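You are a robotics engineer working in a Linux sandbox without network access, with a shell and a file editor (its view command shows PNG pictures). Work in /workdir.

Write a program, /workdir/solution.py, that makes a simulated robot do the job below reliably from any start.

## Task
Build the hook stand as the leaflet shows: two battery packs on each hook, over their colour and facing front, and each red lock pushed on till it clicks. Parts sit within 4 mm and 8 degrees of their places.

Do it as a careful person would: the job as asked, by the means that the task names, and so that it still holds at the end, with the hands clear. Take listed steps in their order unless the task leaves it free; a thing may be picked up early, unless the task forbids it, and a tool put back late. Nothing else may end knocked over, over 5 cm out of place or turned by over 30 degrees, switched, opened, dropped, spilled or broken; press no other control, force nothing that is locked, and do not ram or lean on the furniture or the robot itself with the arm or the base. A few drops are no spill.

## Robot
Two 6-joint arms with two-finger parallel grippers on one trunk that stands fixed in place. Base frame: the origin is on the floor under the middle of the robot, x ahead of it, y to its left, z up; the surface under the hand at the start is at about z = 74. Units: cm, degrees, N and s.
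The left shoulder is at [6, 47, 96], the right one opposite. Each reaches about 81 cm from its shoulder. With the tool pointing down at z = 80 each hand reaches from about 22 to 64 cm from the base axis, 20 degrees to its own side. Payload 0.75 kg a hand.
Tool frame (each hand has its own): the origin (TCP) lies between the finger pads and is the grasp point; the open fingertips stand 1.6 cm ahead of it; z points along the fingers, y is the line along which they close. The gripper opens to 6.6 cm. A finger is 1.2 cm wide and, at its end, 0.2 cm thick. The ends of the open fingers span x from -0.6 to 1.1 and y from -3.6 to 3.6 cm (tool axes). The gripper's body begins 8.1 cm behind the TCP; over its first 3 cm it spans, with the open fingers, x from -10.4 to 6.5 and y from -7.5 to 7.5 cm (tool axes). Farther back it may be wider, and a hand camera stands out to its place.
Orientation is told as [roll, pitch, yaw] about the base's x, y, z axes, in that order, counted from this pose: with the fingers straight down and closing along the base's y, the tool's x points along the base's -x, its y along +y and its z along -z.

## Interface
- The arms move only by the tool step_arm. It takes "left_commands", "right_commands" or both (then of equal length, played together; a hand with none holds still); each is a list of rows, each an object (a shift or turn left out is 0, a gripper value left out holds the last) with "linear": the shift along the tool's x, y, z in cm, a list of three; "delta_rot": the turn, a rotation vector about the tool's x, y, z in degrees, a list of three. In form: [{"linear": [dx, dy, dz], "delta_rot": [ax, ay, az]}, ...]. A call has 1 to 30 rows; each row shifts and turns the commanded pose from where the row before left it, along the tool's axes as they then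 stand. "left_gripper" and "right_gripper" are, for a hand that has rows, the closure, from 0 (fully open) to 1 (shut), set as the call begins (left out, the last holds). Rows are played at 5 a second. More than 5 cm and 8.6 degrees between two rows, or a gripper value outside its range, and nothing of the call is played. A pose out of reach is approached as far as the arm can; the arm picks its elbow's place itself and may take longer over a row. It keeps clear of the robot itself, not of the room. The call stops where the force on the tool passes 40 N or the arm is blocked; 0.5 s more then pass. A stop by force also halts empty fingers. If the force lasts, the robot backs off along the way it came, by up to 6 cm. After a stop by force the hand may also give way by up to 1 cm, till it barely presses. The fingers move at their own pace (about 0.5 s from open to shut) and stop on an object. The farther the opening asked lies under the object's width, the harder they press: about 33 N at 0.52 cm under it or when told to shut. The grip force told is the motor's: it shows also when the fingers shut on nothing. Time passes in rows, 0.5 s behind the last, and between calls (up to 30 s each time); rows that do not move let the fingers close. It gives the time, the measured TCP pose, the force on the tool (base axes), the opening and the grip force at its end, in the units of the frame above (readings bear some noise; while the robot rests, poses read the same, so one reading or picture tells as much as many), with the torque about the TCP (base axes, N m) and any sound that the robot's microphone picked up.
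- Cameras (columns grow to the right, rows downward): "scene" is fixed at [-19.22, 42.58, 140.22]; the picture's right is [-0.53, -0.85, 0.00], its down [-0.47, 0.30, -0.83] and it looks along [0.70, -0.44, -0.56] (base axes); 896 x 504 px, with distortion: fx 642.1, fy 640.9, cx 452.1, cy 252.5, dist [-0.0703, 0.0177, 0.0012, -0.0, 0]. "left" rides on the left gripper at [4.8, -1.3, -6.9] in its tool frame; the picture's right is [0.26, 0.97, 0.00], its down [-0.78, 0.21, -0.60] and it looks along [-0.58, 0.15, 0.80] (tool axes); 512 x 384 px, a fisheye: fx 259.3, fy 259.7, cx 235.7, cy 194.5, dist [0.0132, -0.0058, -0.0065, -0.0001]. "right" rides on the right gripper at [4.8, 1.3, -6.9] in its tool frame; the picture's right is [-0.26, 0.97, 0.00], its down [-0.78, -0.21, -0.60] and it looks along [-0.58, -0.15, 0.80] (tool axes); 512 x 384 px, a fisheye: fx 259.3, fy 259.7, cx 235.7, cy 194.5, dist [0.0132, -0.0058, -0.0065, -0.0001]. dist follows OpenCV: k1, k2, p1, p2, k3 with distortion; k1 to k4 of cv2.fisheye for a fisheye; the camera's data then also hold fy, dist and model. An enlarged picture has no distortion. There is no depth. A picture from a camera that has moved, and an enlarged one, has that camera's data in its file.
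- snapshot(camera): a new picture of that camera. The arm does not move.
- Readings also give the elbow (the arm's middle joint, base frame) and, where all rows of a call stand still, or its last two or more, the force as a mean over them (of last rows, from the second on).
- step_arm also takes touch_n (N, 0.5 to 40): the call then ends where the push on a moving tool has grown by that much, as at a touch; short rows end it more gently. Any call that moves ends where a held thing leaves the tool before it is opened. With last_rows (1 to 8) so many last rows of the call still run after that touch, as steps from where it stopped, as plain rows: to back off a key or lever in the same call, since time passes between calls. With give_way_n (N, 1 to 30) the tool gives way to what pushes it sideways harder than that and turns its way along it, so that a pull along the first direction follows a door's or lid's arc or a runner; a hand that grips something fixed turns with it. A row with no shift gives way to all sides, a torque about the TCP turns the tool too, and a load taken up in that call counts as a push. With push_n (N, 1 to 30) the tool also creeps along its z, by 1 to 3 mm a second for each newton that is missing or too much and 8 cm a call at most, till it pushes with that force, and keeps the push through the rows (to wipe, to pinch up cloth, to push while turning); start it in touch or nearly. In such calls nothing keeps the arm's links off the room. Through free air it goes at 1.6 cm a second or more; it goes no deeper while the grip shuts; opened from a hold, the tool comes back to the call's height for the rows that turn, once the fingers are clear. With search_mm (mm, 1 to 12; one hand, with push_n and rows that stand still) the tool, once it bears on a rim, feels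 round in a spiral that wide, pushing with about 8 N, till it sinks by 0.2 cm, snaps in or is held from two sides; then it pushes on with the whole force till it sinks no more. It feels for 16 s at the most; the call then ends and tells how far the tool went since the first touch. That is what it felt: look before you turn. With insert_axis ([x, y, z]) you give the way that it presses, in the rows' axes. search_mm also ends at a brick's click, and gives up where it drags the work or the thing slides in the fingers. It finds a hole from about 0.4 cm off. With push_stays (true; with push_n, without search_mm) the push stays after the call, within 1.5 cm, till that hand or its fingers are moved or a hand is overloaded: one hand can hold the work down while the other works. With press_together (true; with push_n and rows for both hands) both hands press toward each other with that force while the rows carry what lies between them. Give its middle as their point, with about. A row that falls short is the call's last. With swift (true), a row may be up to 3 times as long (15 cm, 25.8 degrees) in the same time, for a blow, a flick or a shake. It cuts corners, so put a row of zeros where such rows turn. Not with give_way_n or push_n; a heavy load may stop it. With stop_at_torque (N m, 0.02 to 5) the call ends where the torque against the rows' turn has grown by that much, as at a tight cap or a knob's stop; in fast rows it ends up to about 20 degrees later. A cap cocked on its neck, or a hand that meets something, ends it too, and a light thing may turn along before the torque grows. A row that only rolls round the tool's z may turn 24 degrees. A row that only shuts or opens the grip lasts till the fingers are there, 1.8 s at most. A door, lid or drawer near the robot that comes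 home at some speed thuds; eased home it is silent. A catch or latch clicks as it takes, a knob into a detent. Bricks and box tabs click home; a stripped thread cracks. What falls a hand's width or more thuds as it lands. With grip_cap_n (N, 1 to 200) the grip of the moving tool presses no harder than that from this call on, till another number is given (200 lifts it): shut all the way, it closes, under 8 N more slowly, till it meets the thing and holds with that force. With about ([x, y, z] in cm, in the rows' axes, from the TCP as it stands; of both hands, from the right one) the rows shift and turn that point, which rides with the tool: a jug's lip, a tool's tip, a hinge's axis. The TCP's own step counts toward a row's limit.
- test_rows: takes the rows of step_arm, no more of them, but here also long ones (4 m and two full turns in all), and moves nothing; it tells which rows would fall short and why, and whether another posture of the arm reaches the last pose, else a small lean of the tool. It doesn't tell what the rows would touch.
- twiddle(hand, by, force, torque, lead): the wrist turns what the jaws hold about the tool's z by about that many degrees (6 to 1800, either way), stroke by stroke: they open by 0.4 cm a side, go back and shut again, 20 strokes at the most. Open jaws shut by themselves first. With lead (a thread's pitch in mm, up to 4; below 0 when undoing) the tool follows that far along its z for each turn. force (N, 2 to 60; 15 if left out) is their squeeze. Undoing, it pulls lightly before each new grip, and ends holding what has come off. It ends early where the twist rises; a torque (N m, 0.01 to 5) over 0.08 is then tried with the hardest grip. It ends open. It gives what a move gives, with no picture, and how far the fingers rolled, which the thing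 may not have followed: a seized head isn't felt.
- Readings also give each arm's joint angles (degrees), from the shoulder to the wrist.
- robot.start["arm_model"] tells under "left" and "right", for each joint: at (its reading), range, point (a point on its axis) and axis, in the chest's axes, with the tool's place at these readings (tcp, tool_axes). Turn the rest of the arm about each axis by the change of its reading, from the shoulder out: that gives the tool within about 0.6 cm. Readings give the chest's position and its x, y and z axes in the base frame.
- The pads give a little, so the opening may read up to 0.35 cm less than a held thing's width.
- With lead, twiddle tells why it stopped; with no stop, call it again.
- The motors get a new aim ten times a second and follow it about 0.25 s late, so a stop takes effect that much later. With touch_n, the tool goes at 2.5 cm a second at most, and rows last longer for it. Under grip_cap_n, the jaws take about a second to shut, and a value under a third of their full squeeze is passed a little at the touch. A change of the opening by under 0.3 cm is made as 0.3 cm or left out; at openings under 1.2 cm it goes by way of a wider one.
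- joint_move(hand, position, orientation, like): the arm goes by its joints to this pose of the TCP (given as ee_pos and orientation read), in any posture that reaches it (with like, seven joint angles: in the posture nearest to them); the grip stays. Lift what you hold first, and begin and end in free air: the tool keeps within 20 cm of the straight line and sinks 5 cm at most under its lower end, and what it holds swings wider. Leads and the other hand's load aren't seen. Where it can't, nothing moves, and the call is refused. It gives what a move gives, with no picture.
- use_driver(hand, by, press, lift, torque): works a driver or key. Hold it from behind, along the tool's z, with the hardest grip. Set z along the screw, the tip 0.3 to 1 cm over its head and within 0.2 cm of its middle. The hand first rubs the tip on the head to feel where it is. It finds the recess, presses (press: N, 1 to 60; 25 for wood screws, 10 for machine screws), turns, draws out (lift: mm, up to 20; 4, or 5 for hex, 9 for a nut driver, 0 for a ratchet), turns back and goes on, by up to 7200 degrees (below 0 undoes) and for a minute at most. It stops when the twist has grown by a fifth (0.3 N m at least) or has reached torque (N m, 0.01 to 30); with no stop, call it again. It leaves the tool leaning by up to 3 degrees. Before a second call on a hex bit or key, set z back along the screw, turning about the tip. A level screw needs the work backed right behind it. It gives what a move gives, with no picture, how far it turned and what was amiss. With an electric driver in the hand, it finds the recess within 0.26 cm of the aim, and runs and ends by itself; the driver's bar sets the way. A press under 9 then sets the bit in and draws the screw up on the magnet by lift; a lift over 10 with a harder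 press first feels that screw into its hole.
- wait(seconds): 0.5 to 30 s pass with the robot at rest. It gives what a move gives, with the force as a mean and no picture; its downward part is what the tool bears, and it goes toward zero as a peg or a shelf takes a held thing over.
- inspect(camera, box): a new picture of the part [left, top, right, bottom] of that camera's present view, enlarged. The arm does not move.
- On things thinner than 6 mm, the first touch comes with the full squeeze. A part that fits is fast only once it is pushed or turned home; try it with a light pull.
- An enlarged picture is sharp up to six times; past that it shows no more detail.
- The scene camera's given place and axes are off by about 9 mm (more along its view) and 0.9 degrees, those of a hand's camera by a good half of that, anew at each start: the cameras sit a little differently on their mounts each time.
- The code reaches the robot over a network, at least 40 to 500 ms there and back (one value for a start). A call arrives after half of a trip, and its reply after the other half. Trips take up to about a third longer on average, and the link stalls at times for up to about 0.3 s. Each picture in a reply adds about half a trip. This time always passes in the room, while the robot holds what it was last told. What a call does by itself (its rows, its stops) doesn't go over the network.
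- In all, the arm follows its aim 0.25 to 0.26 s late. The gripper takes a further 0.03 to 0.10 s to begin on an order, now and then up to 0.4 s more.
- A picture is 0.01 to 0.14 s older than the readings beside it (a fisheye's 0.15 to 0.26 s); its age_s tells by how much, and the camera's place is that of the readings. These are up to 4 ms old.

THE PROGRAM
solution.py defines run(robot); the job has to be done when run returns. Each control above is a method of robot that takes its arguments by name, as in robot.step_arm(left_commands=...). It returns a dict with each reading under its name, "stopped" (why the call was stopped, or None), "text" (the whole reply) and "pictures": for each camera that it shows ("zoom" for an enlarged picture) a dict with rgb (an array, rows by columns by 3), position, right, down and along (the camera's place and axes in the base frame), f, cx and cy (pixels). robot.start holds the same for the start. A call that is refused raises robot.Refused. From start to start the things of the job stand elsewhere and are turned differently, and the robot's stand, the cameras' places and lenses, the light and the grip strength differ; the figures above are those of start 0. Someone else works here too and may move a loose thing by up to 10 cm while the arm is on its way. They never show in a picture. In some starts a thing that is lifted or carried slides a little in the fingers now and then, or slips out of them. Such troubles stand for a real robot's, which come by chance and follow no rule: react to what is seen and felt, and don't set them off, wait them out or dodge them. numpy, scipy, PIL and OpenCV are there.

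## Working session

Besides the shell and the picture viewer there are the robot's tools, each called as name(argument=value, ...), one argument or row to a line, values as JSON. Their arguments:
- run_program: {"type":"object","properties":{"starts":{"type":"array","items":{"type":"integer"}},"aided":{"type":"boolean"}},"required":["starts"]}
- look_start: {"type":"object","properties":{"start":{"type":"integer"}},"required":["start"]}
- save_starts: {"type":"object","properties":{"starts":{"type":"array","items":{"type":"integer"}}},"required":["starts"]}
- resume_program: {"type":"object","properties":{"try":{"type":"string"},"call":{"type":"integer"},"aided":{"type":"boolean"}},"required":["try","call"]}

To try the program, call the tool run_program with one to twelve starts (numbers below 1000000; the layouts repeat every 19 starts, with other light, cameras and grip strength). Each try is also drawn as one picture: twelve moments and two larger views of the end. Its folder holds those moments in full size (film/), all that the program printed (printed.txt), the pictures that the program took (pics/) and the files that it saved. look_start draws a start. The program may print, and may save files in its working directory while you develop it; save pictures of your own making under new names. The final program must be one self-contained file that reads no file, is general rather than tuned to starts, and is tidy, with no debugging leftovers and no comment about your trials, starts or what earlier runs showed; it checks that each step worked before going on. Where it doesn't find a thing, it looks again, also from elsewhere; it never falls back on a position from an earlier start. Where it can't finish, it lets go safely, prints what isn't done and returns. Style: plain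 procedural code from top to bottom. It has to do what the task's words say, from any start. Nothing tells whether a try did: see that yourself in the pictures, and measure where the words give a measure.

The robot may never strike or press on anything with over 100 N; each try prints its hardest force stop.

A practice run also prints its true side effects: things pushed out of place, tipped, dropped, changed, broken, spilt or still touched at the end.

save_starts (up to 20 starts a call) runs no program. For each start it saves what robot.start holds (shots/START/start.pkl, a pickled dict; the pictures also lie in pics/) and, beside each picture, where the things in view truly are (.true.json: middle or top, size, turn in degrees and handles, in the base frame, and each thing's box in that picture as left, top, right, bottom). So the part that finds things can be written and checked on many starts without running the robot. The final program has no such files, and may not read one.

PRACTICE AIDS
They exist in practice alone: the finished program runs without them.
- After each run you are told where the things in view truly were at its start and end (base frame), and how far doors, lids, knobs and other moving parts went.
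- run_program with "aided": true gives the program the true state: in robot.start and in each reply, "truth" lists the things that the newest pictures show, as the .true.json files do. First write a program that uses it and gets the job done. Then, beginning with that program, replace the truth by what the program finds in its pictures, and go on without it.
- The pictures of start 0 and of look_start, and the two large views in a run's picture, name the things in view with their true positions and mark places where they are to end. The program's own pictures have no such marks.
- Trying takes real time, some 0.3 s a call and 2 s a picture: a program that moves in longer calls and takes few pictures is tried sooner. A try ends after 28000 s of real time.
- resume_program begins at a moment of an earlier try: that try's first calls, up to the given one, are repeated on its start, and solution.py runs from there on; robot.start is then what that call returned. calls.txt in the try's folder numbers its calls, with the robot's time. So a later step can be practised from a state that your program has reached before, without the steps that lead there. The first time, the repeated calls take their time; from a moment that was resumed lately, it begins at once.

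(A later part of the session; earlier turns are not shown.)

```bash
cd /workdir; sed -n 760,1190p solution.py
```

```text
        moves = np.abs(q - at) > 0.04
        arm['push'] = np.where(moves, np.sign(q - at), 0.5 * arm['push'])
        at = np.where(moves, q, at)
        rows += aim_rows(w, hand, q, pace)
    reply = send_rows(w, hand, rows + [{}] * still, **options)
    if free:
        arm['drift'] = np.clip(arm['drift'] + 0.5 * (arm['q'] - at), -2, 2)
    return reply


def press(w, hand, T, force):
    """Makes the hand, which something stops at the tool pose T, press on it with this force (base axes)."""
    arm, q = w['nodes'][hand], inverse(hand, T)
    force, motions = np.r_[0, 0, 0, np.array(force, float) @ T[:3, :3]], screws(hand, q)
    lead = GIVE * np.degrees(0.01) * (force @ motions)
    lead /= max(np.abs(lead).max() / MOST_LEAD, 1)
    arm['push'] = np.tanh(3 * solve(motions, unit(force)))
    send_rows(w, hand, aim_rows(w, hand, q - arm['zero'] + lead, 1.2) + [{}] * 3)


def relax(w, hand):
    press(w, hand, where(w, hand), (0, 0, 0))


def push(w, hand, start, along, forces, farthest, bias=(0, 0, 0)):
    """Presses with each of the forces in turn along a line from the tool pose start, steering the tool back onto it.

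    It ends at a snap or so far along the line, and returns the tool's shift.
    """
    moved, steer, snaps = (where(w, hand) - start)[:3, 3], np.array(bias, float), w['snaps']
    for force in forces:
        press(w, hand, pose(moved @ along * along + steer) @ start, force * along)
        moved = (where(w, hand) - start)[:3, 3]
        steer = np.clip(steer - moved + moved @ along * along, -0.8, 0.8)
        if moved @ along > farthest or w['snaps'] > snaps:
            break
    return moved


def reachable(q, margin=0.0):
    return ((q > LOWEST + margin) & (q < HIGHEST - margin)).all(-1)


def go_straight(w, hand, T, step=2.0, **options):
    path = inverse(hand, blend(where(w, hand), T, step))
    if not reachable(path, -4).all() or np.abs(np.diff(np.vstack([joints(w, hand), path]), axis=0)).max() > 40:
        raise Setback('the %s arm cannot go straight there' % hand)
    return play(w, hand, path, **options)


def settle(w, hand, T, within=0.09, tries=3, **options):
    """Goes straight to the tool pose T and corrects what is left; returns how far off the tool ends."""
    for _ in range(tries):
        go_straight(w, hand, T, **options)
        off = twist(inv(T) @ where(w, hand))
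        if norm(off[3:]) < within and norm(off[:3]) < 5 * within:
            break
    return norm(off[3:])


def set_grip(w, hand, opening, force=200):
    w['nodes'][hand]['shut'] = opening == 0
    closure = float(np.clip(1 - opening / FULL_OPENING, 0, 1))
    rows = [{}] * (3 if force == 200 else 7)
    return send_rows(w, hand, rows, **{hand + '_gripper': closure, 'grip_cap_n': force})


def hand_points(hand, width):
    """Sample points of a gripper in its tool frame, and the room that each should keep."""
    points = np.vstack([carry(T, shape['points']) for _, shape, T in gripper_bodies(hand, np.eye(4), width)])
    return points, np.interp(points[:, 2], (-8, -3, 1.6), (0.6, 0.3, 0))


def arm_room(hand, q, points, margin, scene):
    """The clearance of the hand (given by its points) and the forearm in each of the postures q."""
    _, elbow, tool = arm_frames(hand, q)
    return np.minimum(clearance(scene, carry(tool, points), margin), clearance(scene, carry(elbow, LINK['points']), 0.8))


def obstacles(w, hand, leave_out=(), more=()):
    return scenery(thing_bodies(w, leave_out) + arm_bodies(w, OTHER[hand]) + [('trunk', TRUNK, np.eye(4)), *more])


def joint_line(hand, a, b):
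    """Postures from a (left out) to b, spaced for one row each."""
    tools = forward(hand, np.linspace(a, b, 9))
    d = twist(inv(tools[:-1]) @ tools[1:])
    n = int(8 * max(norm(d[:, 3:], axis=1).max() / 3.5, norm(d[:, :3], axis=1).max() / 7)) + 1
    return np.linspace(a, b, n + 1)[1:]


def find_way(w, hand, goal):
    """Postures that lead the arm, and what it holds, to the goal posture without touching anything."""
    load = held_by(w, hand)
    points, margin = hand_points(hand, w['nodes'][hand]['width'])
    if load:
        cargo = carry(w['nodes'][load]['T'], w['nodes'][load]['shape']['points'])
        points, margin = np.vstack([points, cargo]), np.r_[margin, np.zeros(len(cargo))]
    scene = obstacles(w, hand, [load])
    ends = np.array([joints(w, hand), goal])
    end_room, end_places = arm_room(hand, ends, points, margin, scene), forward(hand, ends)[:, :3, 3]

    def is_clear(a, b):
        q = np.linspace(a, b, 2 * len(joint_line(hand, a, b)) + 1)
        away = norm(forward(hand, q)[:, None, :3, 3] - end_places, axis=2)
        needed = np.minimum((np.minimum(end_room, 1.0) - 0.25 + 0.15 * away).min(1), 1.3)
        return all((arm_room(hand, q[k::4], points, margin, scene) >= needed[k::4]).all() for k in range(min(4, len(q))))

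    if is_clear(*ends):
        return joint_line(hand, *ends)
    trees = [[[ends[0]]], [[ends[1]]]]
    for trial in range(900):
        side, size = trial % 2, min(4 + trial * 0.6, 35)
        branch = trees[side][RANDOM.choice([RANDOM.integers(len(trees[side])), -1]) if trial > 50 else 0]
        tool = forward(hand, branch[-1])
        if trial > 50 and tool[2, 3] < BOARD_TOP + 22 and RANDOM.random() < 0.6:
            shift = RANDOM.normal((0, 0, 3), 1.2) if RANDOM.random() < 0.4 else RANDOM.normal((-1, 2 * SIDE[hand], 2), 3)
            q = inverse(hand, pose(shift) @ backed_off(tool, RANDOM.uniform(0, 2)))
        else:
            jump = RANDOM.normal(size=6) * [0.5, 0.5, 0.7, 1, 0.7, 1] - [0, 0.8, 0, 0, 0, 0]
            q = branch[-1] + size * jump + RANDOM.uniform(0, 0.4) * (ends[1 - side] - branch[-1])
        q = np.clip(q, LOWEST + [5, 5, 17, 8, 10, 8], HIGHEST - [5, 4, 5, 8, 5, 8])
        if is_clear(branch[-1], q):
            trees[side].append(branch + [q])
            for other in [trees[1 - side][0]] + trees[1 - side][1:][-3:]:
                if is_clear(q, other[-1]):
                    stops = (branch + [q] + other[::-1])[::1 - 2 * side]
                    return np.vstack([np.vstack([joint_line(hand, a, b), b]) for a, b in zip(stops, stops[1:])])
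    raise Setback('the %s arm finds no free way' % hand)


def travel(w, hand, goal, **options):
    """Moves the arm to a posture or tool pose through free air."""
    q = inverse(hand, goal) if goal.ndim == 2 else goal
    if not reachable(q, -4):
        raise Setback('the %s arm cannot reach there' % hand)
    play(w, hand, find_way(w, hand, q), still=4, **options)


def rest(w, hand):
    if np.abs(joints(w, hand) - REST).max() > 8:
        travel(w, hand, REST)


# ---------------------------------------------------------------- choosing grasps

DOWN = pose(turn=(0, 180, 0))
BACK_OFF = 4.5
PASS_COST = 5.0


def pinches(points, turns, depth, width, cost):
    """Grasps (tool poses in the part's frame) that pinch each point, in each turn, so deep behind the fingertips."""
    turns = np.reshape(turns, (-1, 4, 4))
    return [{'tool': pose(point) @ turn @ roll @ pose((0.08 * depth - 0.35, 0, depth - 1.6)), 'point': np.array(point, float),
             'width': width, 'depth': depth, 'cost': cost(point)}
            for point in points for turn in turns for roll in spin('z', (0, 180))]


def grasps_for(kind):
    """Ways to hold a part; the cost says how unfit a way is for putting the part in its place."""
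    around = np.arange(0, 360, 15)
    sideways = spin('x', np.arange(-75, 76, 15)) @ spin('z', 90) @ DOWN
    if kind == 'bar':
        level = spin('z', around) @ spin('x', 90) @ spin('y', -90) @ DOWN
        return (pinches([(0, y, 1.35) for y in (0, 7.4, -7.4)], sideways, 0.3, 1.0, lambda p: 0.2 * abs(p[1]))
                + pinches([(0, y, 1.55) for y in (0, 7.4, -7.4)], level, 0.35, 3.1, lambda p: 0.2 * abs(p[1])))
    if kind == 'pack':
        edges = [(0, 0, z) for z in (3.4, 1.7, 0, -1.7, -3.4)]
        return (pinches(edges, spin('y', around) @ DOWN, 0.6, 5.6, lambda p: 0.15 * (3.4 - p[2]))
                + pinches([(0, y, 2.8) for y in (1.8, -1.8)], sideways, 0.3, 0.26, lambda p: 2))
    round_about = spin('x', np.arange(0, 360, 22.5))[:, None] @ spin('y', np.arange(-72, 73, 12)) @ DOWN
    if kind == 'hook':
        along = carry(PEG, box((-2.6, -4.2, -5.8, -7.4), 0, 0))
        return pinches(along, round_about, 0.7, 0.4, lambda p: 0.6 * (-2.6 - p[0]))
    ends = spin('x', np.arange(0, 360, 22.5)) @ spin('z', 90) @ DOWN
    return pinches([(-0.1, 0, 0)], round_about, 0.4, 1.8, lambda p: 0) + pinches([(0, 0, 0)], ends, 0.3, 2.0, lambda p: np.inf)


def spares_for(kind):
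    """More ways to lift a part that is out of its holder: a bar by its top, a hook by its clip."""
    sideways = spin('x', np.arange(0, 360, 5)) @ spin('z', 90) @ DOWN
    if kind == 'bar':
        return pinches([(0, y, 1.95) for y in (0, 6.5, -6.5, 8.3, -8.3)], sideways, 0.3, 1.0, lambda p: np.inf if p[1] else 1)
    if kind == 'hook':
        return (pinches([(0, 0, -0.9)], spin('y', np.arange(0, 360, 5)) @ DOWN, 0.5, 2.4, lambda p: np.inf)
                + pinches([(0, 0, -0.5)], sideways, 0.4, 1.69, lambda p: np.inf))
    return []


def opening_for(grasp):
    return min(grasp['width'] + 1.7, FULL_OPENING)


def backed_off(tool, distances=BACK_OFF):
    return tool @ pose(np.multiply.outer(distances, (0, 0, -1)))


def tools_of(grasps):
    return np.array([grasp['tool'] for grasp in grasps])


def rough_room(hand, grasps, T, scene, every):
    """For each grasp on a part at the pose T: the open hand's clearance, judged by every so-manieth of its points."""
    room, widths = np.zeros(len(grasps)), np.array([opening_for(grasp) for grasp in grasps])
    for width in set(widths):
        points, same = hand_points(hand, width)[0][::every], np.nonzero(widths == width)[0]
        for some in np.array_split(same, len(same) // (100 * every) + 1):
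            room[some] = clearance(scene, carry(T @ tools_of([grasps[k] for k in some]), points), most=0.5)
    return room


def free_of_part(shape, grasps):
    """Those of the grasps in which the open hand comes up to the part without touching it."""
    scene = scenery([('part', shape, np.eye(4))])
    farther = [dict(grasp, tool=backed_off(grasp['tool'], 2.0)) for grasp in grasps]
    return list(itertools.compress(grasps, np.minimum(*[rough_room('left', g, np.eye(4), scene, 1) for g in (grasps, farther)]) > 0.3))


def make_kind(solids, kind, symmetries):
    return {'name': kind, 'grasps': free_of_part(make_shape(solids), grasps_for(kind)), 'spares': spares_for(kind), 'symmetries': symmetries}


def makeshifts(kind, points, T, scene, count=24000):
    """Grasps for a part that lies awkwardly at T: shallow ones, and askew ones in which it lines up as the pads shut."""
    up = T[2, :3]
    grasps = RANDOM.choice([grasp for grasp in kind['grasps'] + kind['spares'] if grasp['tool'][:3, 2] @ up < 0.1], count)
    point, depth, width = (np.array([grasp[key] for grasp in grasps]) for key in ('point', 'depth', 'width'))
    short = (depth - 0.3) * RANDOM.uniform(-1, 1, count).clip(0)
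    swivel, slant = RANDOM.normal(size=(2, count)) * np.where(width > 5, 7, [[25], [15]])
    closing = tools_of(grasps)[:, :3, 1]
    aligned = pose(point, closing * RANDOM.uniform(-7, 7, (count, 1))) @ pose(-point) @ backed_off(tools_of(grasps), short)
    askew = pose(point, np.outer(swivel, up)) @ pose(turn=unit(np.cross(closing, up)) * slant[:, None]) @ pose(-point)
    jam = -clearance(scene, carry(T @ askew, points[::len(points) // 50]), most=0.0)
    risks = 1 + 8 * short + ((swivel / 1.7) ** 2 + slant ** 2) / np.where(width > 5, 7, 15) ** 2 + (jam / 0.35) ** 2
    return [dict(grasps[k], tool=askew[k] @ aligned[k], aligned=aligned[k], risk=risks[k]) for k in np.nonzero(risks < 10)[0]]


def strain(q):
    """How awkward a posture is; infinite beyond the joints' limits."""
    beyond = np.maximum([-30, -40, 48, -140, 32, -140] - q, q - [80, 55, 140, 140, 92, 140]).clip(0) / [30, 30, 20, 30, 18, 30]
    return np.where(reachable(q, 1.0), (beyond ** 2).sum(-1), np.inf)


def postures(hand, tools, way):
    """For tool poses in the part's frame: the postures along the part's way, and backing off from its end."""
    tools = tools[..., None, :, :]
    return inverse(hand, np.concatenate([way @ tools, backed_off(way[-1] @ tools, np.array([2, BACK_OFF]))], -3))


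def reach_cost(hand, tools, way):
    q, camera_up = postures(hand, tools, way), (way[-1] @ tools)[..., 2, :3] @ [-0.58, 0, 0.8]
    return np.where(np.ptp(q, axis=-2).max(-1) < 50, strain(q).max(-1), np.inf) + 1.5 * (camera_up + 1)


def fitting_cost(hand, kind, grasps, way):
    """How unfit each grasp is for the fine work at the end of the way: more so far out, or with one finger below.

    A lock has to be pushed, for which the arm is too weak far to the side of its shoulder.
    """
    last = way[-1] @ tools_of(grasps)
    reach = last[:, :2, 3] - SHOULDER[:2] * [1, SIDE[hand]]
    stretch = (norm(reach, axis=1) - 67).clip(0) / 6
    lever = (np.abs(reach[:, 1]) - 45).clip(0, 10) / 1.6 * (kind['name'] == 'lock')
    return np.array([grasp['cost'] for grasp in grasps]) + 0.6 * last[:, 2, 1] ** 2 + stretch ** 2 + lever ** 2


def room_cost(hand, grasp, way, scene):
    """Grows as the open hand's clearance along the way shrinks; infinite if it would touch something."""
    q = postures(hand, grasp['tool'], way)
    points, margin = hand_points(hand, opening_for(grasp))
    if carry(forward(hand, q[len(way) - 1]), points)[:, 2].min() < BOARD_TOP - 1.5:
        return np.inf
    room = arm_room(hand, q, points, margin, scene).min()
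    if room < 0.03 and (room < -0.3 or arm_room(hand, q, points, margin / 2, scene).min() < 0.03):
        return np.inf
    return max(0.7 - room, 0) * 3 + max(-room, 0) * 15


def turned(grasp, symmetry):
    """The same hold on the part after the part's frame is renamed by one of its symmetries."""
    return dict(grasp, tool=symmetry @ grasp['tool'], point=symmetry[:3, :3] @ grasp['point'] + symmetry[:3, 3],
                symmetry=symmetry)


def workable(hand, grasps, way, scene, most, extra=0.0):
    """Up to so many (cost, grasp) pairs with which the hand can take the part along the way, cheapest first."""
    costs = reach_cost(hand, tools_of(grasps), way) + extra
    order, found = np.argsort(costs)[:np.isfinite(costs).sum()], []
    for k in order[rough_room(hand, [grasps[k] for k in order], way[-1], scene, 4) > 0][:1500]:
        cost = costs[k] + room_cost(hand, grasps[k], way, scene)
        if np.isfinite(cost):
            found.append((cost, grasps[k]))
            if len(found) == most:
                break
    return sorted(found, key=lambda pair: pair[0])


def passing_costs(giver, grasp, grasps):
    """For each of the grasps: how tight it is for the other hand to take it while the giver holds the part."""
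    tools = tools_of(grasps)
    apart = np.degrees(np.arccos(np.clip(tools[:, :3, 2] @ grasp['tool'][:3, 2], -1, 1)))
    room = np.where(apart > 55, 2.0, 0)
    scene = scenery([body for width in (grasp['width'], opening_for(grasp)) for body in gripper_bodies(giver, grasp['tool'], width)])
    for width in {g['width'] for g in grasps}:
        same = np.nonzero((room > 0) & [g['width'] == width for g in grasps])[0]
        for opening in (opening_for({'width': width}), width):
            points, margin = hand_points(OTHER[giver], opening)
            for k in range(0, len(same), 100):
                some = same[k:k + 100]
                room[some] = np.minimum(room[some], clearance(scene, carry(tools[some], points), 1.5 * margin))
    tight = 1.5 / room.clip(0.28, 1.5) - 1 + 25 * (0.28 - room).clip(0)
    return np.where(room > 0.12, tight + (np.maximum(90 - apart, 0) / 30) ** 2, np.inf)


def showing_place(w, name, holds, scene):
    """The cost and the part's pose, low over the board, where it can be in one (hand, grasp) hold or two at once."""
    turns = pose(turn=Rotation.random(1500, 0).as_rotvec(degrees=True))
    middle = np.mean([grasp['point'] for _, grasp in holds], axis=0)
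    places = box((-23, -19, -15), (-12, 0, 12), (9, 16, 25))
    parts = (pose(carry(where(w, 'kit'), places))[:, None] @ turns @ pose(-middle)).reshape(-1, 4, 4)
    costs = np.repeat(0.07 * places[:, 2] - 0.08 * (places[:, 0] + 15), len(turns))
    for hand, grasp in holds:
        left = np.isfinite(costs)
        tools = parts[left] @ grasp['tool']
        costs[left] += strain(inverse(hand, tools)) + 0.5 * (tools[:, 2, :3] @ [-0.58, 0, 0.8] + 1)
    best = np.take_along_axis(np.arange(len(costs)).reshape(len(places), -1), np.argsort(costs.reshape(len(places), -1))[:, :12], 1).ravel()
    for k in best[np.argsort(costs[best])[:np.isfinite(costs[best]).sum()]]:
        room = [clearance(scene, carry(parts[k:k + 1], w['nodes'][name]['shape']['points']), most=3.0)[0] - 1]
        links = []
        for hand, grasp in holds:
            q = postures(hand, grasp['tool'], parts[k:k + 1])
            fine = min(room) > 1.5 and np.isfinite(strain(q)).all() and np.ptp(q, axis=0).max() < 30
            room.append(arm_room(hand, q, *hand_points(hand, opening_for(grasp)), scene).min() if fine else 0)
            links.append(arm_frames(hand, q[0])[1])
        room += [clearance(scenery([('arm', LINK, links[0])]), carry(link, LINK['points'])[None], 5)[0] for link in links[1:]]
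        if min(room) > 1.5:
            return costs[k], parts[k]
    return np.inf, None


def lifting_way(w, name):
    return pose(np.outer((3.2, 1.6, 0), (0, 0, 1))) @ where(w, name)


def fixtures(w, leave_out=()):
    return scenery(thing_bodies(w, leave_out) + [('trunk', TRUNK, np.eye(4))])


def grasp_in_place(w, name, way):
    """The hand and the grasp for moving a part along a short way from where it is."""
    kind, way = w['nodes'][name]['kind'], np.concatenate([way, where(w, name)[None], way[-1:]])
    scene = fixtures(w, [name])
    options = [(cost, hand, grasp) for hand in SIDE
               for cost, grasp in workable(hand, kind['grasps'], way, scene, 40, fitting_cost(hand, kind, kind['grasps'], way))]
    if not options:
        raise Setback('no hand can get at the %s' % name)
    return min(options, key=lambda option: option[0])[1:]


def present_grasp(w, name):
    node = w['nodes'][name]
    return dict(w['nodes'][node['parent']]['grasp'], tool=inv(node['T']))


def first_holds(w, name, daring):
    """For each hand, (cost, grasp) pairs to begin with: the hold that it has, or grasps that lift the resting part."""
    node, scene, way = w['nodes'][name], fixtures(w, [name]), lifting_way(w, name)
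    if node['parent'] in SIDE:
        return {node['parent']: [(0, present_grasp(w, name))]}
    if not daring:
        return {hand: workable(hand, node['kind']['grasps'], way, scene, 150) for hand in SIDE}
    grasps = makeshifts(node['kind'], node['shape']['points'], where(w, name), scene)
    options = {hand: workable(hand, grasps, way, scene, 100, np.array([grasp['risk'] for grasp in grasps])) for hand in SIDE}
    return {hand: [(cost, dict(grasp, tool=grasp['aligned'], approach=grasp['tool'])) for cost, grasp in options[hand]
                   if free_of_part(node['shape'], [grasp])] for hand in SIDE}


def last_holds(hand, kind, way, scene):
    """(cost, grasp) pairs with which the hand can take a part along its way, in any of its symmetric turns."""
    options = {}
    for cost, grasp in workable(hand, kind['grasps'], way, scene, 200, fitting_cost(hand, kind, kind['grasps'], way)):
        for symmetry in kind['symmetries']:
            alike = turned(grasp, inv(symmetry))
            options.setdefault(tuple(alike['tool'].round(1).ravel()), (cost, alike))
    return list(options.values())


def plan(w, name, way, firsts, most_passes=3):
    """The cost of the cheapest chain of holds that takes the part to the end of its way, and that chain.

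    A chain is a list of (hand, grasp, pose of the part when that hand takes it); None if there is none.
    """
    kind, scene = w['nodes'][name]['kind'], fixtures(w, [name])
    best = (np.inf, None)
    for hand, options in firsts.items():
        options = [(cost, turned(grasp, s)) for cost, grasp in options for s in kind['symmetries']]
        if options:
            costs, grasps = zip(*options)
            for cost, grasp in workable(hand, grasps, way, scene, 5, costs + fitting_cost(hand, kind, grasps, way))[:1]:
                if cost < best[0]:
                    best = cost, [(hand, turned(grasp, inv(grasp['symmetry'])), None)]
    chains = [(cost, [(hand, grasp, None)]) for hand, options in firsts.items() for cost, grasp in options]
    lasts = {}
    for passes in range(1, most_passes + 1):
        if best[0] < PASS_COST * passes + 3:
            break
        finished, longer = [], []
        for cost, chain in chains:
            giver, taker = chain[-1][0], OTHER[chain[-1][0]]
            if taker not in lasts:
                lasts[taker] = last_holds(taker, kind, way, scene)
            if lasts[taker]:
                ends, grasps = zip(*lasts[taker])
                total = cost + PASS_COST + np.array(ends) + passing_costs(giver, chain[-1][1], grasps)
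                finished += [(total[k], chain, grasps[k]) for k in np.argsort(total)[:3] if np.isfinite(total[k])]
        for cost, chain, grasp in sorted(finished, key=lambda entry: entry[0])[:12]:
            chain = chain + [(OTHER[chain[-1][0]], grasp, None)]
            for k in range(1, len(chain)):
                if cost < best[0]:
                    extra, part = showing_place(w, name, [hold[:2] for hold in chain[k - 1:k + 1]], scene)
                    cost, chain[k] = cost + extra - 1, (*chain[k][:2], part)
            if cost < best[0]:
                best = cost, chain
        if best[0] < PASS_COST * (passes + 1) + 3 or passes == most_passes:
            break
        for cost, chain in sorted(chains, key=lambda entry: entry[0] + RANDOM.uniform(0, 2))[:6]:
            total = cost + PASS_COST + passing_costs(chain[-1][0], chain[-1][1], kind['grasps'])
            longer += [(total[k], chain + [(OTHER[chain[-1][0]], kind['grasps'][k], None)])
                       for k in np.argsort(total + RANDOM.uniform(0, 2, len(total)))[:15] if np.isfinite(total[k])]
        chains = longer
```

```bash
cd /workdir; sed -n 1190,1600p solution.py
```

```text
        chains = longer
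    return best


# ---------------------------------------------------------------- finding the kit

def likeness(picture, material):
    """For each pixel, from 0 to 1: how much it looks like this strong colour."""
    colour, wanted = tint(picture['image'])[..., :2], TINTS[MATERIALS.index(material), :2]
    along = colour @ wanted / (wanted @ wanted)
    across = colour @ (wanted[::-1] * [1, -1]) / (wanted @ wanted) / np.maximum(along, 0.5)
    return (np.clip((along - 0.45) / 0.25, 0, 1) * np.exp(-(across / 0.35) ** 2)).astype(np.float32)


def find_kit(w, eye):
    """Slides the kit's pattern of coloured things over the table till it matches a picture; True if its outlines fit."""
    picture = take_picture(w, eye)
    marks = [(colour, (-11.2, y, 0.6)) for colour, y in LABELS.items()] + [('red', (-13.5, y, 0.9)) for y in RACK_PLACES]
    marks += [(colour, (x, y, 7)) for x, y, colour in PACK_SLOTS]
    grid = box(np.arange(35, 80), np.arange(-25, 26), np.arange(-15, 16, 5))
    places = pose(grid * [1, 1, 0] + [0, 0, BOARD_TOP], grid * [0, 0, 1])
    blur = picture['f'] * (0.015 if eye == 'scene' else 0.05)
    at = project(picture, carry(inv(where(w, picture['camera'])) @ places, np.array([point for _, point in marks])))
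    seen = ((at > 0) & (at < picture['image'].shape[1::-1])).all(2)
    score = 0
    for colour in {colour for colour, _ in marks}:
        near = np.sqrt(cv2.GaussianBlur(likeness(picture, colour), (0, 0), blur)).clip(0, 0.5) * 2
        score = score + (pixels(near, at) * seen)[:, [c == colour for c, _ in marks]].sum(1)
    put(w, 'kit', None, places[score.argmax()], (0.05, 0.05, 2.5, 1.5, 1.5, 0.1))
    result = measure(w, [picture], [body[0] for body in thing_bodies(w)], 0.68)
    return bool(result) and result['support'] >= 0.68


def start_world(robot):
    w = {'robot': robot, 'nodes': {}, 'P': np.zeros((0, 0)), 'snaps': 0}
    for hand in SIDE:
        add_node(w, hand, (0.7, 0.7, 0.7, 2.2, 2.2, 2.2), parent=None, zero=np.zeros(6))
    take_readings(w, robot.start)
    for eye, lens in robot.start['pictures'].items():
        parent = eye if eye in SIDE else None
        mount = inv(w['nodes'][eye]['tool'] if parent else np.eye(4)) @ camera_reading(lens)
        spread = (0.4, 0.4, 0.4, 0.35, 0.35, 0.7) if parent else (0.7, 0.7, 0.7, 0.6, 0.6, 1.3)
        add_node(w, eye + ' camera', spread, parent=parent, T=mount, mount=mount, lens=lens)
    add_node(w, 'kit', np.zeros(6), parent=None, T=pose((55, 0, BOARD_TOP)), shape=make_shape(kit_solids(), 5))
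    add_node(w, 'stand', (0.03, 0.03, 0.5, 0.2, 0.2, 0.02), parent='kit', T=pose((-0.53, 0, 0)), shape=make_shape(stand_solids(), 5))

    def add_part(name, kind, solids, at, spread):
        add_node(w, name, spread, parent='kit', T=pose(at), shape=make_shape(solids), kind=kind)

    bar = make_kind(bar_solids(), 'bar', spin('z', (0, 180)))
    hook = make_kind(hook_solids(), 'hook', spin('z', (0,)))
    pack = make_kind(pack_solids('teal'), 'pack', spin('z', (0,)))
    lock = make_kind(lock_solids(), 'lock', spin('x', np.arange(0, 360, 22.5)))
    add_part('crossbar', bar, bar_solids(), (-20, 0, 0), (0.1, 1, 0.5, 0.15, 0.4, 0.03))
    for k, y in enumerate(RACK_PLACES):
        add_part('hook %d' % (k + 1), hook, hook_solids(), (3.5, y, 5.53), (0.5, 1.5, 1.5, 0.08, 0.3, 0.08))
        add_part('lock %d' % (k + 1), lock, lock_solids(), (-13.5, y, 0.9), (0.1, 0.5, 3, 0.25, 0.15, 0.03))
    for x, y, colour in PACK_SLOTS:
        name = '%s pack %d' % (colour, 1 + ('%s pack 1' % colour in w['nodes']))
        add_part(name, pack, pack_solids(colour), (x, y, 4.75), (0.3, 1.5, 1.5, 0.1, 0.4, 0.04))
    return w


SURVEY = [((46, 14, 79, 0, 87, 31), 6.6), ((59, 10, 91, -14, 58, 104), 1.5),
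          ((42, -4, 107, -6, 42, -140), 4.0), ((25, -1, 98, 0, 82, 25), 6.6)]


def survey(w):
    """Finds the kit, then learns the errors of both arms and of all cameras from a few views of it.

    The crossbar, and any part that these views do not show in its holder, is left to be searched for.
    """
    w['nodes']['crossbar']['lost'] = True
    for hand in SIDE:
        reset_aim(w, hand)
    found = find_kit(w, 'scene')
    for hand in SIDE:
        rest(w, hand)
    found = found or find_kit(w, 'scene')
    for hand, (posture, _) in itertools.product(SIDE, SURVEY):
        if not found:
            travel(w, hand, np.array(posture, float))
            found = find_kit(w, hand)
            rest(w, hand)
    if not found:
        raise Setback('the kit is nowhere to be seen')
    seen = [observe(w, [take_picture(w, 'scene')])]
    for hand in SIDE:
        for posture, opening in SURVEY:
            travel(w, hand, np.array(posture, float), **{hand + '_gripper': 1 - opening / FULL_OPENING})
            picture = take_picture(w, hand)
            measure(w, [picture], [hand])
            seen.append(observe(w, [picture]))
        rest(w, hand)
    for name, node in w['nodes'].items():
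        if 'kind' in node and np.median([support[name] for support in seen if name in support] or 0) < 0.6:
            node['lost'] = True


# ---------------------------------------------------------------- looking

def points_of(w, *names):
    return np.vstack([carry(where(w, name), w['nodes'][name]['shape']['points']) for name in names])


def look(w, eyes, *names, points=None):
    """Corrects the estimate by pictures of these things; returns the first one's support (None: not in view)."""
    points = points_of(w, names[0]) if points is None else points
    return observe(w, [take_picture(w, eye, points) for eye in eyes], names).get(names[0])


def confirm(w, eyes, *names, **options):
    support = look(w, eyes, *names, **options)
    if support is not None and support < 0.6:
        raise Setback('the %s is not where it was thought to be' % names[0])


def share_seen(scene, eye, points):
    return (cast(scene, eye, points - eye)[0] > 1 - 0.8 / norm(points - eye, axis=1)).mean()


def aim_camera(w, hand, points, unlike=(), busy=(), overview=False):
    """Moves a hand to where its camera has a free view of the points, from a side unlike these directions.

    It keeps clear of the busy bodies, too, and for an overview it stays high.  Returns whether it found such a place.
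    """
    target = (points.min(0) + points.max(0)) / 2
    ahead = np.array([(-4, 0, 21), (-7, 0, 28)] if overview else [(3.5, 0, 12), (3.5, 0, 20)])
    choices = box(np.arange(-180, 180, 22.5), np.arange(0, 46 if overview else 91, 15), (0, 90, 180, 270))
    tools = pose(target) @ spin('z', choices[:, 0]) @ spin('y', -choices[:, 1]) @ DOWN @ spin('z', choices[:, 2])
    tools = (tools[:, None] @ pose(-ahead)).reshape(-1, 4, 4)
    q, eyes = inverse(hand, tools), (tools @ w['nodes'][hand + ' camera']['T'])[:, :3, 3]
    costs = 0.6 * strain(q) + np.abs(q - joints(w, hand)).max(1) / 300
    costs[overview & (tools[:, 2, 3] < BOARD_TOP + 21)] = np.inf
    for direction in unlike:
        costs += 2 * (unit(target - eyes) @ direction) ** 4
    scene = obstacles(w, hand, more=busy)
    some = points[::max(len(points) // 30, 1)]
    for k in np.argsort(costs)[:min(200, np.isfinite(costs).sum())]:
        costs[k] -= 1 + 5 * share_seen(scene, eyes[k], some)
    for k in np.argsort(costs)[:min(80, np.isfinite(costs).sum())]:
        if arm_room(hand, q[k:k + 1], *hand_points(hand, w['nodes'][hand]['width']), scene)[0] > 1.8:
            travel(w, hand, q[k])
            return True
    return False


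def view_of(w, eye, points):
    return unit(points.mean(0) - where(w, eye + ' camera')[:3, 3])


# ---------------------------------------------------------------- handling parts

SQUEEZE = {'bar': 200, 'hook': 200, 'lock': 200, 'pack': 14}
TO_FINGERTIPS = pose((-0.35, 0, -1.6))      # the tool's pose, from the middle of its fingertips


def rename_frame(w, name, symmetry):
    """Describes a held part by its frame turned by one of its symmetries."""
    node = w['nodes'][name]
    w['nodes'][node['parent']]['grasp'] = turned(w['nodes'][node['parent']]['grasp'], symmetry)
    F = np.eye(len(w['P']))
    F[node['slot'], node['slot']] = adjoint(symmetry)
    w['P'] = F @ w['P'] @ F.T
    node['T'] = node['T'] @ inv(symmetry)


def may_have_slid(w, name, amount=1.0):
    """Admits that a held part may have turned or shifted between the pads."""
    hand = w['nodes'][name]['parent']
    loosen(w, name, amount * np.array([0.7, 2, 0.7, 0.1, 0.03, 0.1]), w['nodes'][hand]['grasp']['point'])


def clamp(w, hand, name, grasp):
    """The shut pads have centred the part; along them it keeps its place."""
    off = twist(where(w, name, hand) @ grasp.get('approach', grasp['tool'])) * [0, 1, 0, 1, 0, 1]
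    w['nodes'][hand]['grasp'] = dict(grasp)
    put(w, name, hand, untwist(off) @ inv(grasp['tool']), np.zeros(6))
    loosen(w, name, np.array([1.5, 2, 1.5, 0.15, 0.07, 0.15]) * (2 if 'approach' in grasp else 1), grasp['point'])


def still_holds(w, hand):
    arm = w['nodes'][hand]
    return held_by(w, hand) is not None and arm['width'] > max(arm['grasp']['width'] - 0.7, 0.1)


def open_and_back_off(w, hand, grasp):
    """Opens the hand, wider than it came if there is room for that, and draws it back."""
    scene, q = obstacles(w, hand), inverse(hand, backed_off(where(w, hand), np.array([0, 2, BACK_OFF])))
    openings = np.minimum(opening_for(grasp) + np.array([0, 0.8, 1.6]), FULL_OPENING)
    rooms = [arm_room(hand, q, *hand_points(hand, opening), scene).min() for opening in openings]
    set_grip(w, hand, openings[np.argmax(np.array(rooms) + 0.1 * openings)])
    go_straight(w, hand, backed_off(where(w, hand)), step=1.0)


def let_go(w, hand, name, parent):
    """Opens the hand, leaves the part with its new parent and backs off."""
    attach(w, name, parent)
    open_and_back_off(w, hand, w['nodes'][hand]['grasp'])


def grip(w, hand, name, grasp):
    """Closes the hand on a part that rests somewhere or that the other hand holds."""
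    node = w['nodes'][name]
    giver = node['parent'] if node['parent'] in SIDE else None
    eyes, tool = (hand, giver or 'scene'), grasp.get('approach', grasp['tool'])
    set_grip(w, hand, opening_for(grasp))
    travel(w, hand, backed_off(where(w, name) @ tool))
    for distance in (2.0, 0):
        confirm(w, eyes, name)
        settle(w, hand, backed_off(where(w, name) @ tool, distance), within=0.4 if distance else 0.2, step=1.0)
    confirm(w, [hand], name)
    if norm((where(w, hand, name) - tool)[:3, 3]) > 0.2:
        settle(w, hand, where(w, name) @ tool, within=0.15)
    set_grip(w, hand, 0, SQUEEZE[node['kind']['name']])
    if not -0.5 < w['nodes'][hand]['width'] - grasp['width'] < (0.9 if 'approach' in grasp else 0.3):
        open_and_back_off(w, hand, grasp)
        raise Setback('the %s hand missed the %s' % (hand, name))
    clamp(w, hand, name, grasp)
    if giver:
        open_and_back_off(w, giver, w['nodes'][giver]['grasp'])
        may_have_slid(w, name)
        confirm(w, eyes, name)
        rest(w, giver)


def pick_up(w, hand, name, grasp):
    """Grips a resting part and lifts it out of its holder, with a firmer pull if it binds; lets it be if it jams."""
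    holder, arm = w['nodes'][name]['parent'], w['nodes'][hand]
    grip(w, hand, name, grasp)
    start, drift = where(w, hand), arm['drift']
    for height in (1.2, 2.4, 3.6):
        if (where(w, hand) - start)[2, 3] < height or height > 3:
            go_straight(w, hand, pose(height * UP) @ start, step=0.6, pace=0.8, free=height > 2)
        if (where(w, hand) - start)[2, 3] < height - 0.9:
            arm['drift'] = drift
            if push(w, hand, start, UP, (6, 8, 10, 12, 12, 14), height + 0.6)[2] < height:
                go_straight(w, hand, start, step=0.6, pace=0.8, free=False)
                let_go(w, hand, name, holder)
                loosen(w, name, (2, 3, 2, 0.1, 0.15, 0.3))
                raise Setback('the %s jams' % name)
    may_have_slid(w, name)
    confirm(w, (hand, 'scene'), name)


def put_down(w, hand):
    """Sets what the hand holds on a free place of the board, if possible on a side that it will stay on."""
    name, arm = held_by(w, hand), w['nodes'][hand]
    part = w['nodes'][name]
    steady, _ = resting_turns(part['shape'])
    others = pose(turn=Rotation.random(20, RANDOM).as_rotvec(degrees=True)) @ pose(-part['shape']['points'].mean(0))
    others[:, 2, 3] -= carry(others, part['shape']['points'])[..., 2].min(1)
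    choices = box((-19, -16), np.arange(-16, 17, 4), np.arange(-180, 180, 30))
    turns = spin('z', choices[:, 2])[:, None] @ np.concatenate([steady, others])
    tools = ((where(w, 'kit') @ pose(choices * [1, 1, 0] + [0, 0, 0.25]))[:, None] @ turns).reshape(-1, 4, 4) @ inv(part['T'])
    q = inverse(hand, pose(np.outer((0, 4), (0, 0, 1))) @ tools[:, None])
    costs = strain(q).max(1) + 3 * tools[:, 2, 2] + np.tile(np.repeat((0, 6), (len(steady), len(others))), len(choices))
    scene, (points, margin) = obstacles(w, hand, [name]), hand_points(hand, opening_for(arm['grasp']))
    points, margin = np.vstack([points, carry(part['T'], part['shape']['points'])]), np.pad(margin, (0, len(part['shape']['points'])))
    for k in np.argsort(costs)[:np.isfinite(costs).sum()]:
        if arm_room(hand, q[k], points, margin, scene).min() > 0.1:
            travel(w, hand, q[k, 1])
            ease(w, hand, pose((0, 0, -0.2)) @ tools[k])
            let_go(w, hand, name, 'kit')
            rest(w, hand)
            part['lost'] = True
            return
    raise Setback('there is no place to put the %s down' % name)


def fingertip_hold(w, name, spots, hands, busy=()):
    """A hand and its tool poses for setting shut fingers on a thing, near the first of these spots.

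    The poses are in the thing's frame: touching it, above it, and farther off on a free straight line.
    """
    choices = box(range(len(spots)), np.arange(-90, 91, 22.5), (15, 30, 45, 58), np.arange(0, 360, 45))
    spots = np.array(spots, float)[choices[:, 0].astype(int)]
    tools = pose(spots) @ spin('z', choices[:, 1]) @ spin('y', -choices[:, 2]) @ DOWN @ spin('z', choices[:, 3]) @ TO_FINGERTIPS
    ways, T, best = pose(np.outer((0, 3), UP)) @ tools[:, None], where(w, name), (np.inf, None, None)
    for hand in hands:
        q, scene = inverse(hand, T @ ways), obstacles(w, hand, more=busy)
        costs = strain(q).max(1) + (norm(spots - spots[0], axis=1) / 7) ** 1.5 + (choices[:, 2] / 50) ** 2
        points, margin = hand_points(hand, 0)
        body = points[points[:, 2] < -0.4][::2], margin[points[:, 2] < -0.4][::2]
        for k in np.argsort(costs):
            if costs[k] >= best[0]:
                break
            room = arm_room(hand, q[k], *body, scene).min()
            cost = costs[k] + 3 * max(0.8 - room, 0)
            if room > 0.25 and cost < best[0]:
                back, aside = -tools[k, :3, 2], SIDE[hand] * LEFT
                for out in unit(np.array([back, back + UP, back + aside, back - AHEAD, aside - AHEAD])):
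                    line = pose(np.outer(np.arange(2, 11, 2), out)) @ ways[k, 1]
                    postures_out = inverse(hand, T @ line)
                    if reachable(postures_out, 1).all() and arm_room(hand, postures_out, *body, scene).min() > 0.4:
                        best = cost, hand, [*ways[k], line[-1]]
                        break
    if best[1] is None:
        raise Setback('no hand has room to press on the %s' % name)
    return best[1:]


def bear_down(w, name, hand, poses, forces):
    """Sets the shut fingers on a thing and presses on it."""
    touching, above, outside = poses
    set_grip(w, hand, 0)
    travel(w, hand, where(w, name) @ outside)
    go_straight(w, hand, where(w, name) @ above, step=1.5)
    look(w, [hand], name, points=carry(where(w, name) @ touching, box(span(4), span(4), span(2, 1.6))))
    go_straight(w, hand, where(w, name) @ touching, step=0.7, pace=0.8, free=False)
    push(w, hand, where(w, hand), -UP, forces, 2.5)


def lift_off(w, name, hand, poses):
    """Takes pressing fingers off a thing, back the way they came."""
    relax(w, hand)
    for T in poses[1:]:
        go_straight(w, hand, where(w, name) @ T, step=1.0)


def rake(w, name, count=3000):
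    """Sets shut fingertips down behind a part and draws it some way toward the open front of the board."""
    points = points_of(w, name)
    ground, around, everything = points[:, 2].min(), fixtures(w, [name]), fixtures(w)
    body = points[points[:, 2] > ground + 0.6]
    turn, length = RANDOM.normal(0, 50, count), RANDOM.uniform(2.5, 7, count)
    along = -(where(w, 'kit') @ spin('z', turn))[:, :3, 0]
    anchors = (body.mean(0) + RANDOM.choice(body, count)) / 2
    offsets = body - anchors[:, None]
    ahead = np.einsum('npk,nk->np', offsets, along)
    in_lane = (offsets[..., :2] ** 2).sum(2) - ahead ** 2 < 1
    gap = RANDOM.uniform(0.8, 4, count)
    tips = anchors + along * ((ahead * in_lane).min(1) - gap)[:, None]
    lean = spin('z', RANDOM.uniform(-100, 100, count)) @ spin('y', -RANDOM.uniform(0, 60, count))
    tools = pose(tips) @ lean @ DOWN @ spin('z', RANDOM.uniform(0, 360, count)) @ TO_FINGERTIPS
    tools[:, 2, 3] += ground + 0.3 - carry(tools, FINGER_SECTIONS[0])[..., 2].min(1)
    strokes = along * (gap + length)[:, None]
    ways = pose(strokes[:, None] * np.c_[[0, 0, 0.5, 1, 1]] + np.outer((3, 0, 0, 0, 3), (0, 0, 1))) @ tools[:, None]
    costs = np.array([strain(inverse(hand, ways)).max(1) for hand in SIDE]) + (turn / 50) ** 2 + 0.4 * (gap - length)
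    for k in np.argsort(costs, axis=None)[:np.isfinite(costs).sum()]:
        hand, k = list(SIDE)[k // count], k % count
        q, fist = inverse(hand, ways[k]), hand_points(hand, 0)
        swept = points + np.outer(np.arange(0.5, length[k]), along[k])[:, None] + [0, 0, 0.3]
        if (arm_room(hand, q[:2], *fist, everything).min() > 0.1 and arm_room(hand, q[2:], *fist, around).min() > 0.1
                and clearance(around, swept).min() > 0):
            break
    else:
        raise Setback('no hand can get at the %s' % name)
    rest(w, OTHER[hand])
    set_grip(w, hand, 0)
    travel(w, hand, q[0])
    confirm(w, (hand, 'scene'), name)
    settle(w, hand, ways[k, 1], within=0.15, step=1.0)
    for T in blend(ways[k, 1], ways[k, 3], 1.5):
        go_straight(w, hand, T, step=0.5, pace=0.6)
        if norm((where(w, hand) - T)[:3, 3]) > 1.0:
            break
    go_straight(w, hand, pose((0, 0, 3) - 0.5 * along[k]) @ where(w, hand), step=1.0)
    put(w, name, 'kit', inv(where(w, 'kit')) @ pose(length[k] * along[k]) @ where(w, name), np.ones(6))


def fetch(w, name, way):
    """Gets the part into a hand that can take it along its way; returns that hand."""
    for _ in range(5):
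        holder = w['nodes'][name]['parent']
        cost, chain = plan(w, name, way, first_holds(w, name, False))
        if cost > 12 and holder not in SIDE:
            chain = min((cost, chain), plan(w, name, way, first_holds(w, name, True)), key=lambda entry: entry[0])[1]
        if chain is None:
            if holder in SIDE:
                put_down(w, holder)
            else:
                rake(w, name)
            raise Setback('no hand can take the %s to its place' % name)
        if holder not in SIDE:
            rest(w, OTHER[chain[0][0]])
            pick_up(w, chain[0][0], name, chain[0][1])
        elif len(chain) > 1:
            hand, grasp, part = chain[1]
            travel(w, holder, part @ inv(w['nodes'][name]['T']))
            may_have_slid(w, name)
            confirm(w, (holder, 'scene'), name)
            grip(w, hand, name, grasp)
        else:
            w['nodes'][holder]['grasp'] = chain[0][1]
            rename_frame(w, name, inv(chain[0][1]['symmetry']))
            return holder
    raise Setback('the %s goes from hand to hand in vain' % name)


def tool_for(w, name, base, goal):
    """The tool pose that gives the held part this pose in the base's frame."""
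    return where(w, base) @ goal @ inv(w['nodes'][name]['T'])


def misses(w, name, base, goal, points):
    """How far these points of the part are from where the goal pose has them, in the base's axes."""
    return carry(where(w, name, base), np.array(points, float)) - carry(goal, np.array(points, float))


def ease(w, hand, T, most=6.0, within=0.17):
    """Moves gently to the tool pose T, pushing with about so many N at most; True if it got there."""
    arm = w['nodes'][hand]
    drift = arm['drift']
    for _ in range(5):
        reply = go_straight(w, hand, T, step=0.5, pace=0.6)
        there = norm((where(w, hand) - T)[:3, 3]) < within
        if there or norm(reply.get(hand + '_mean force', reply[hand + '_contact_force'])) > most:
            break
    arm['drift'] = drift
    return there
```

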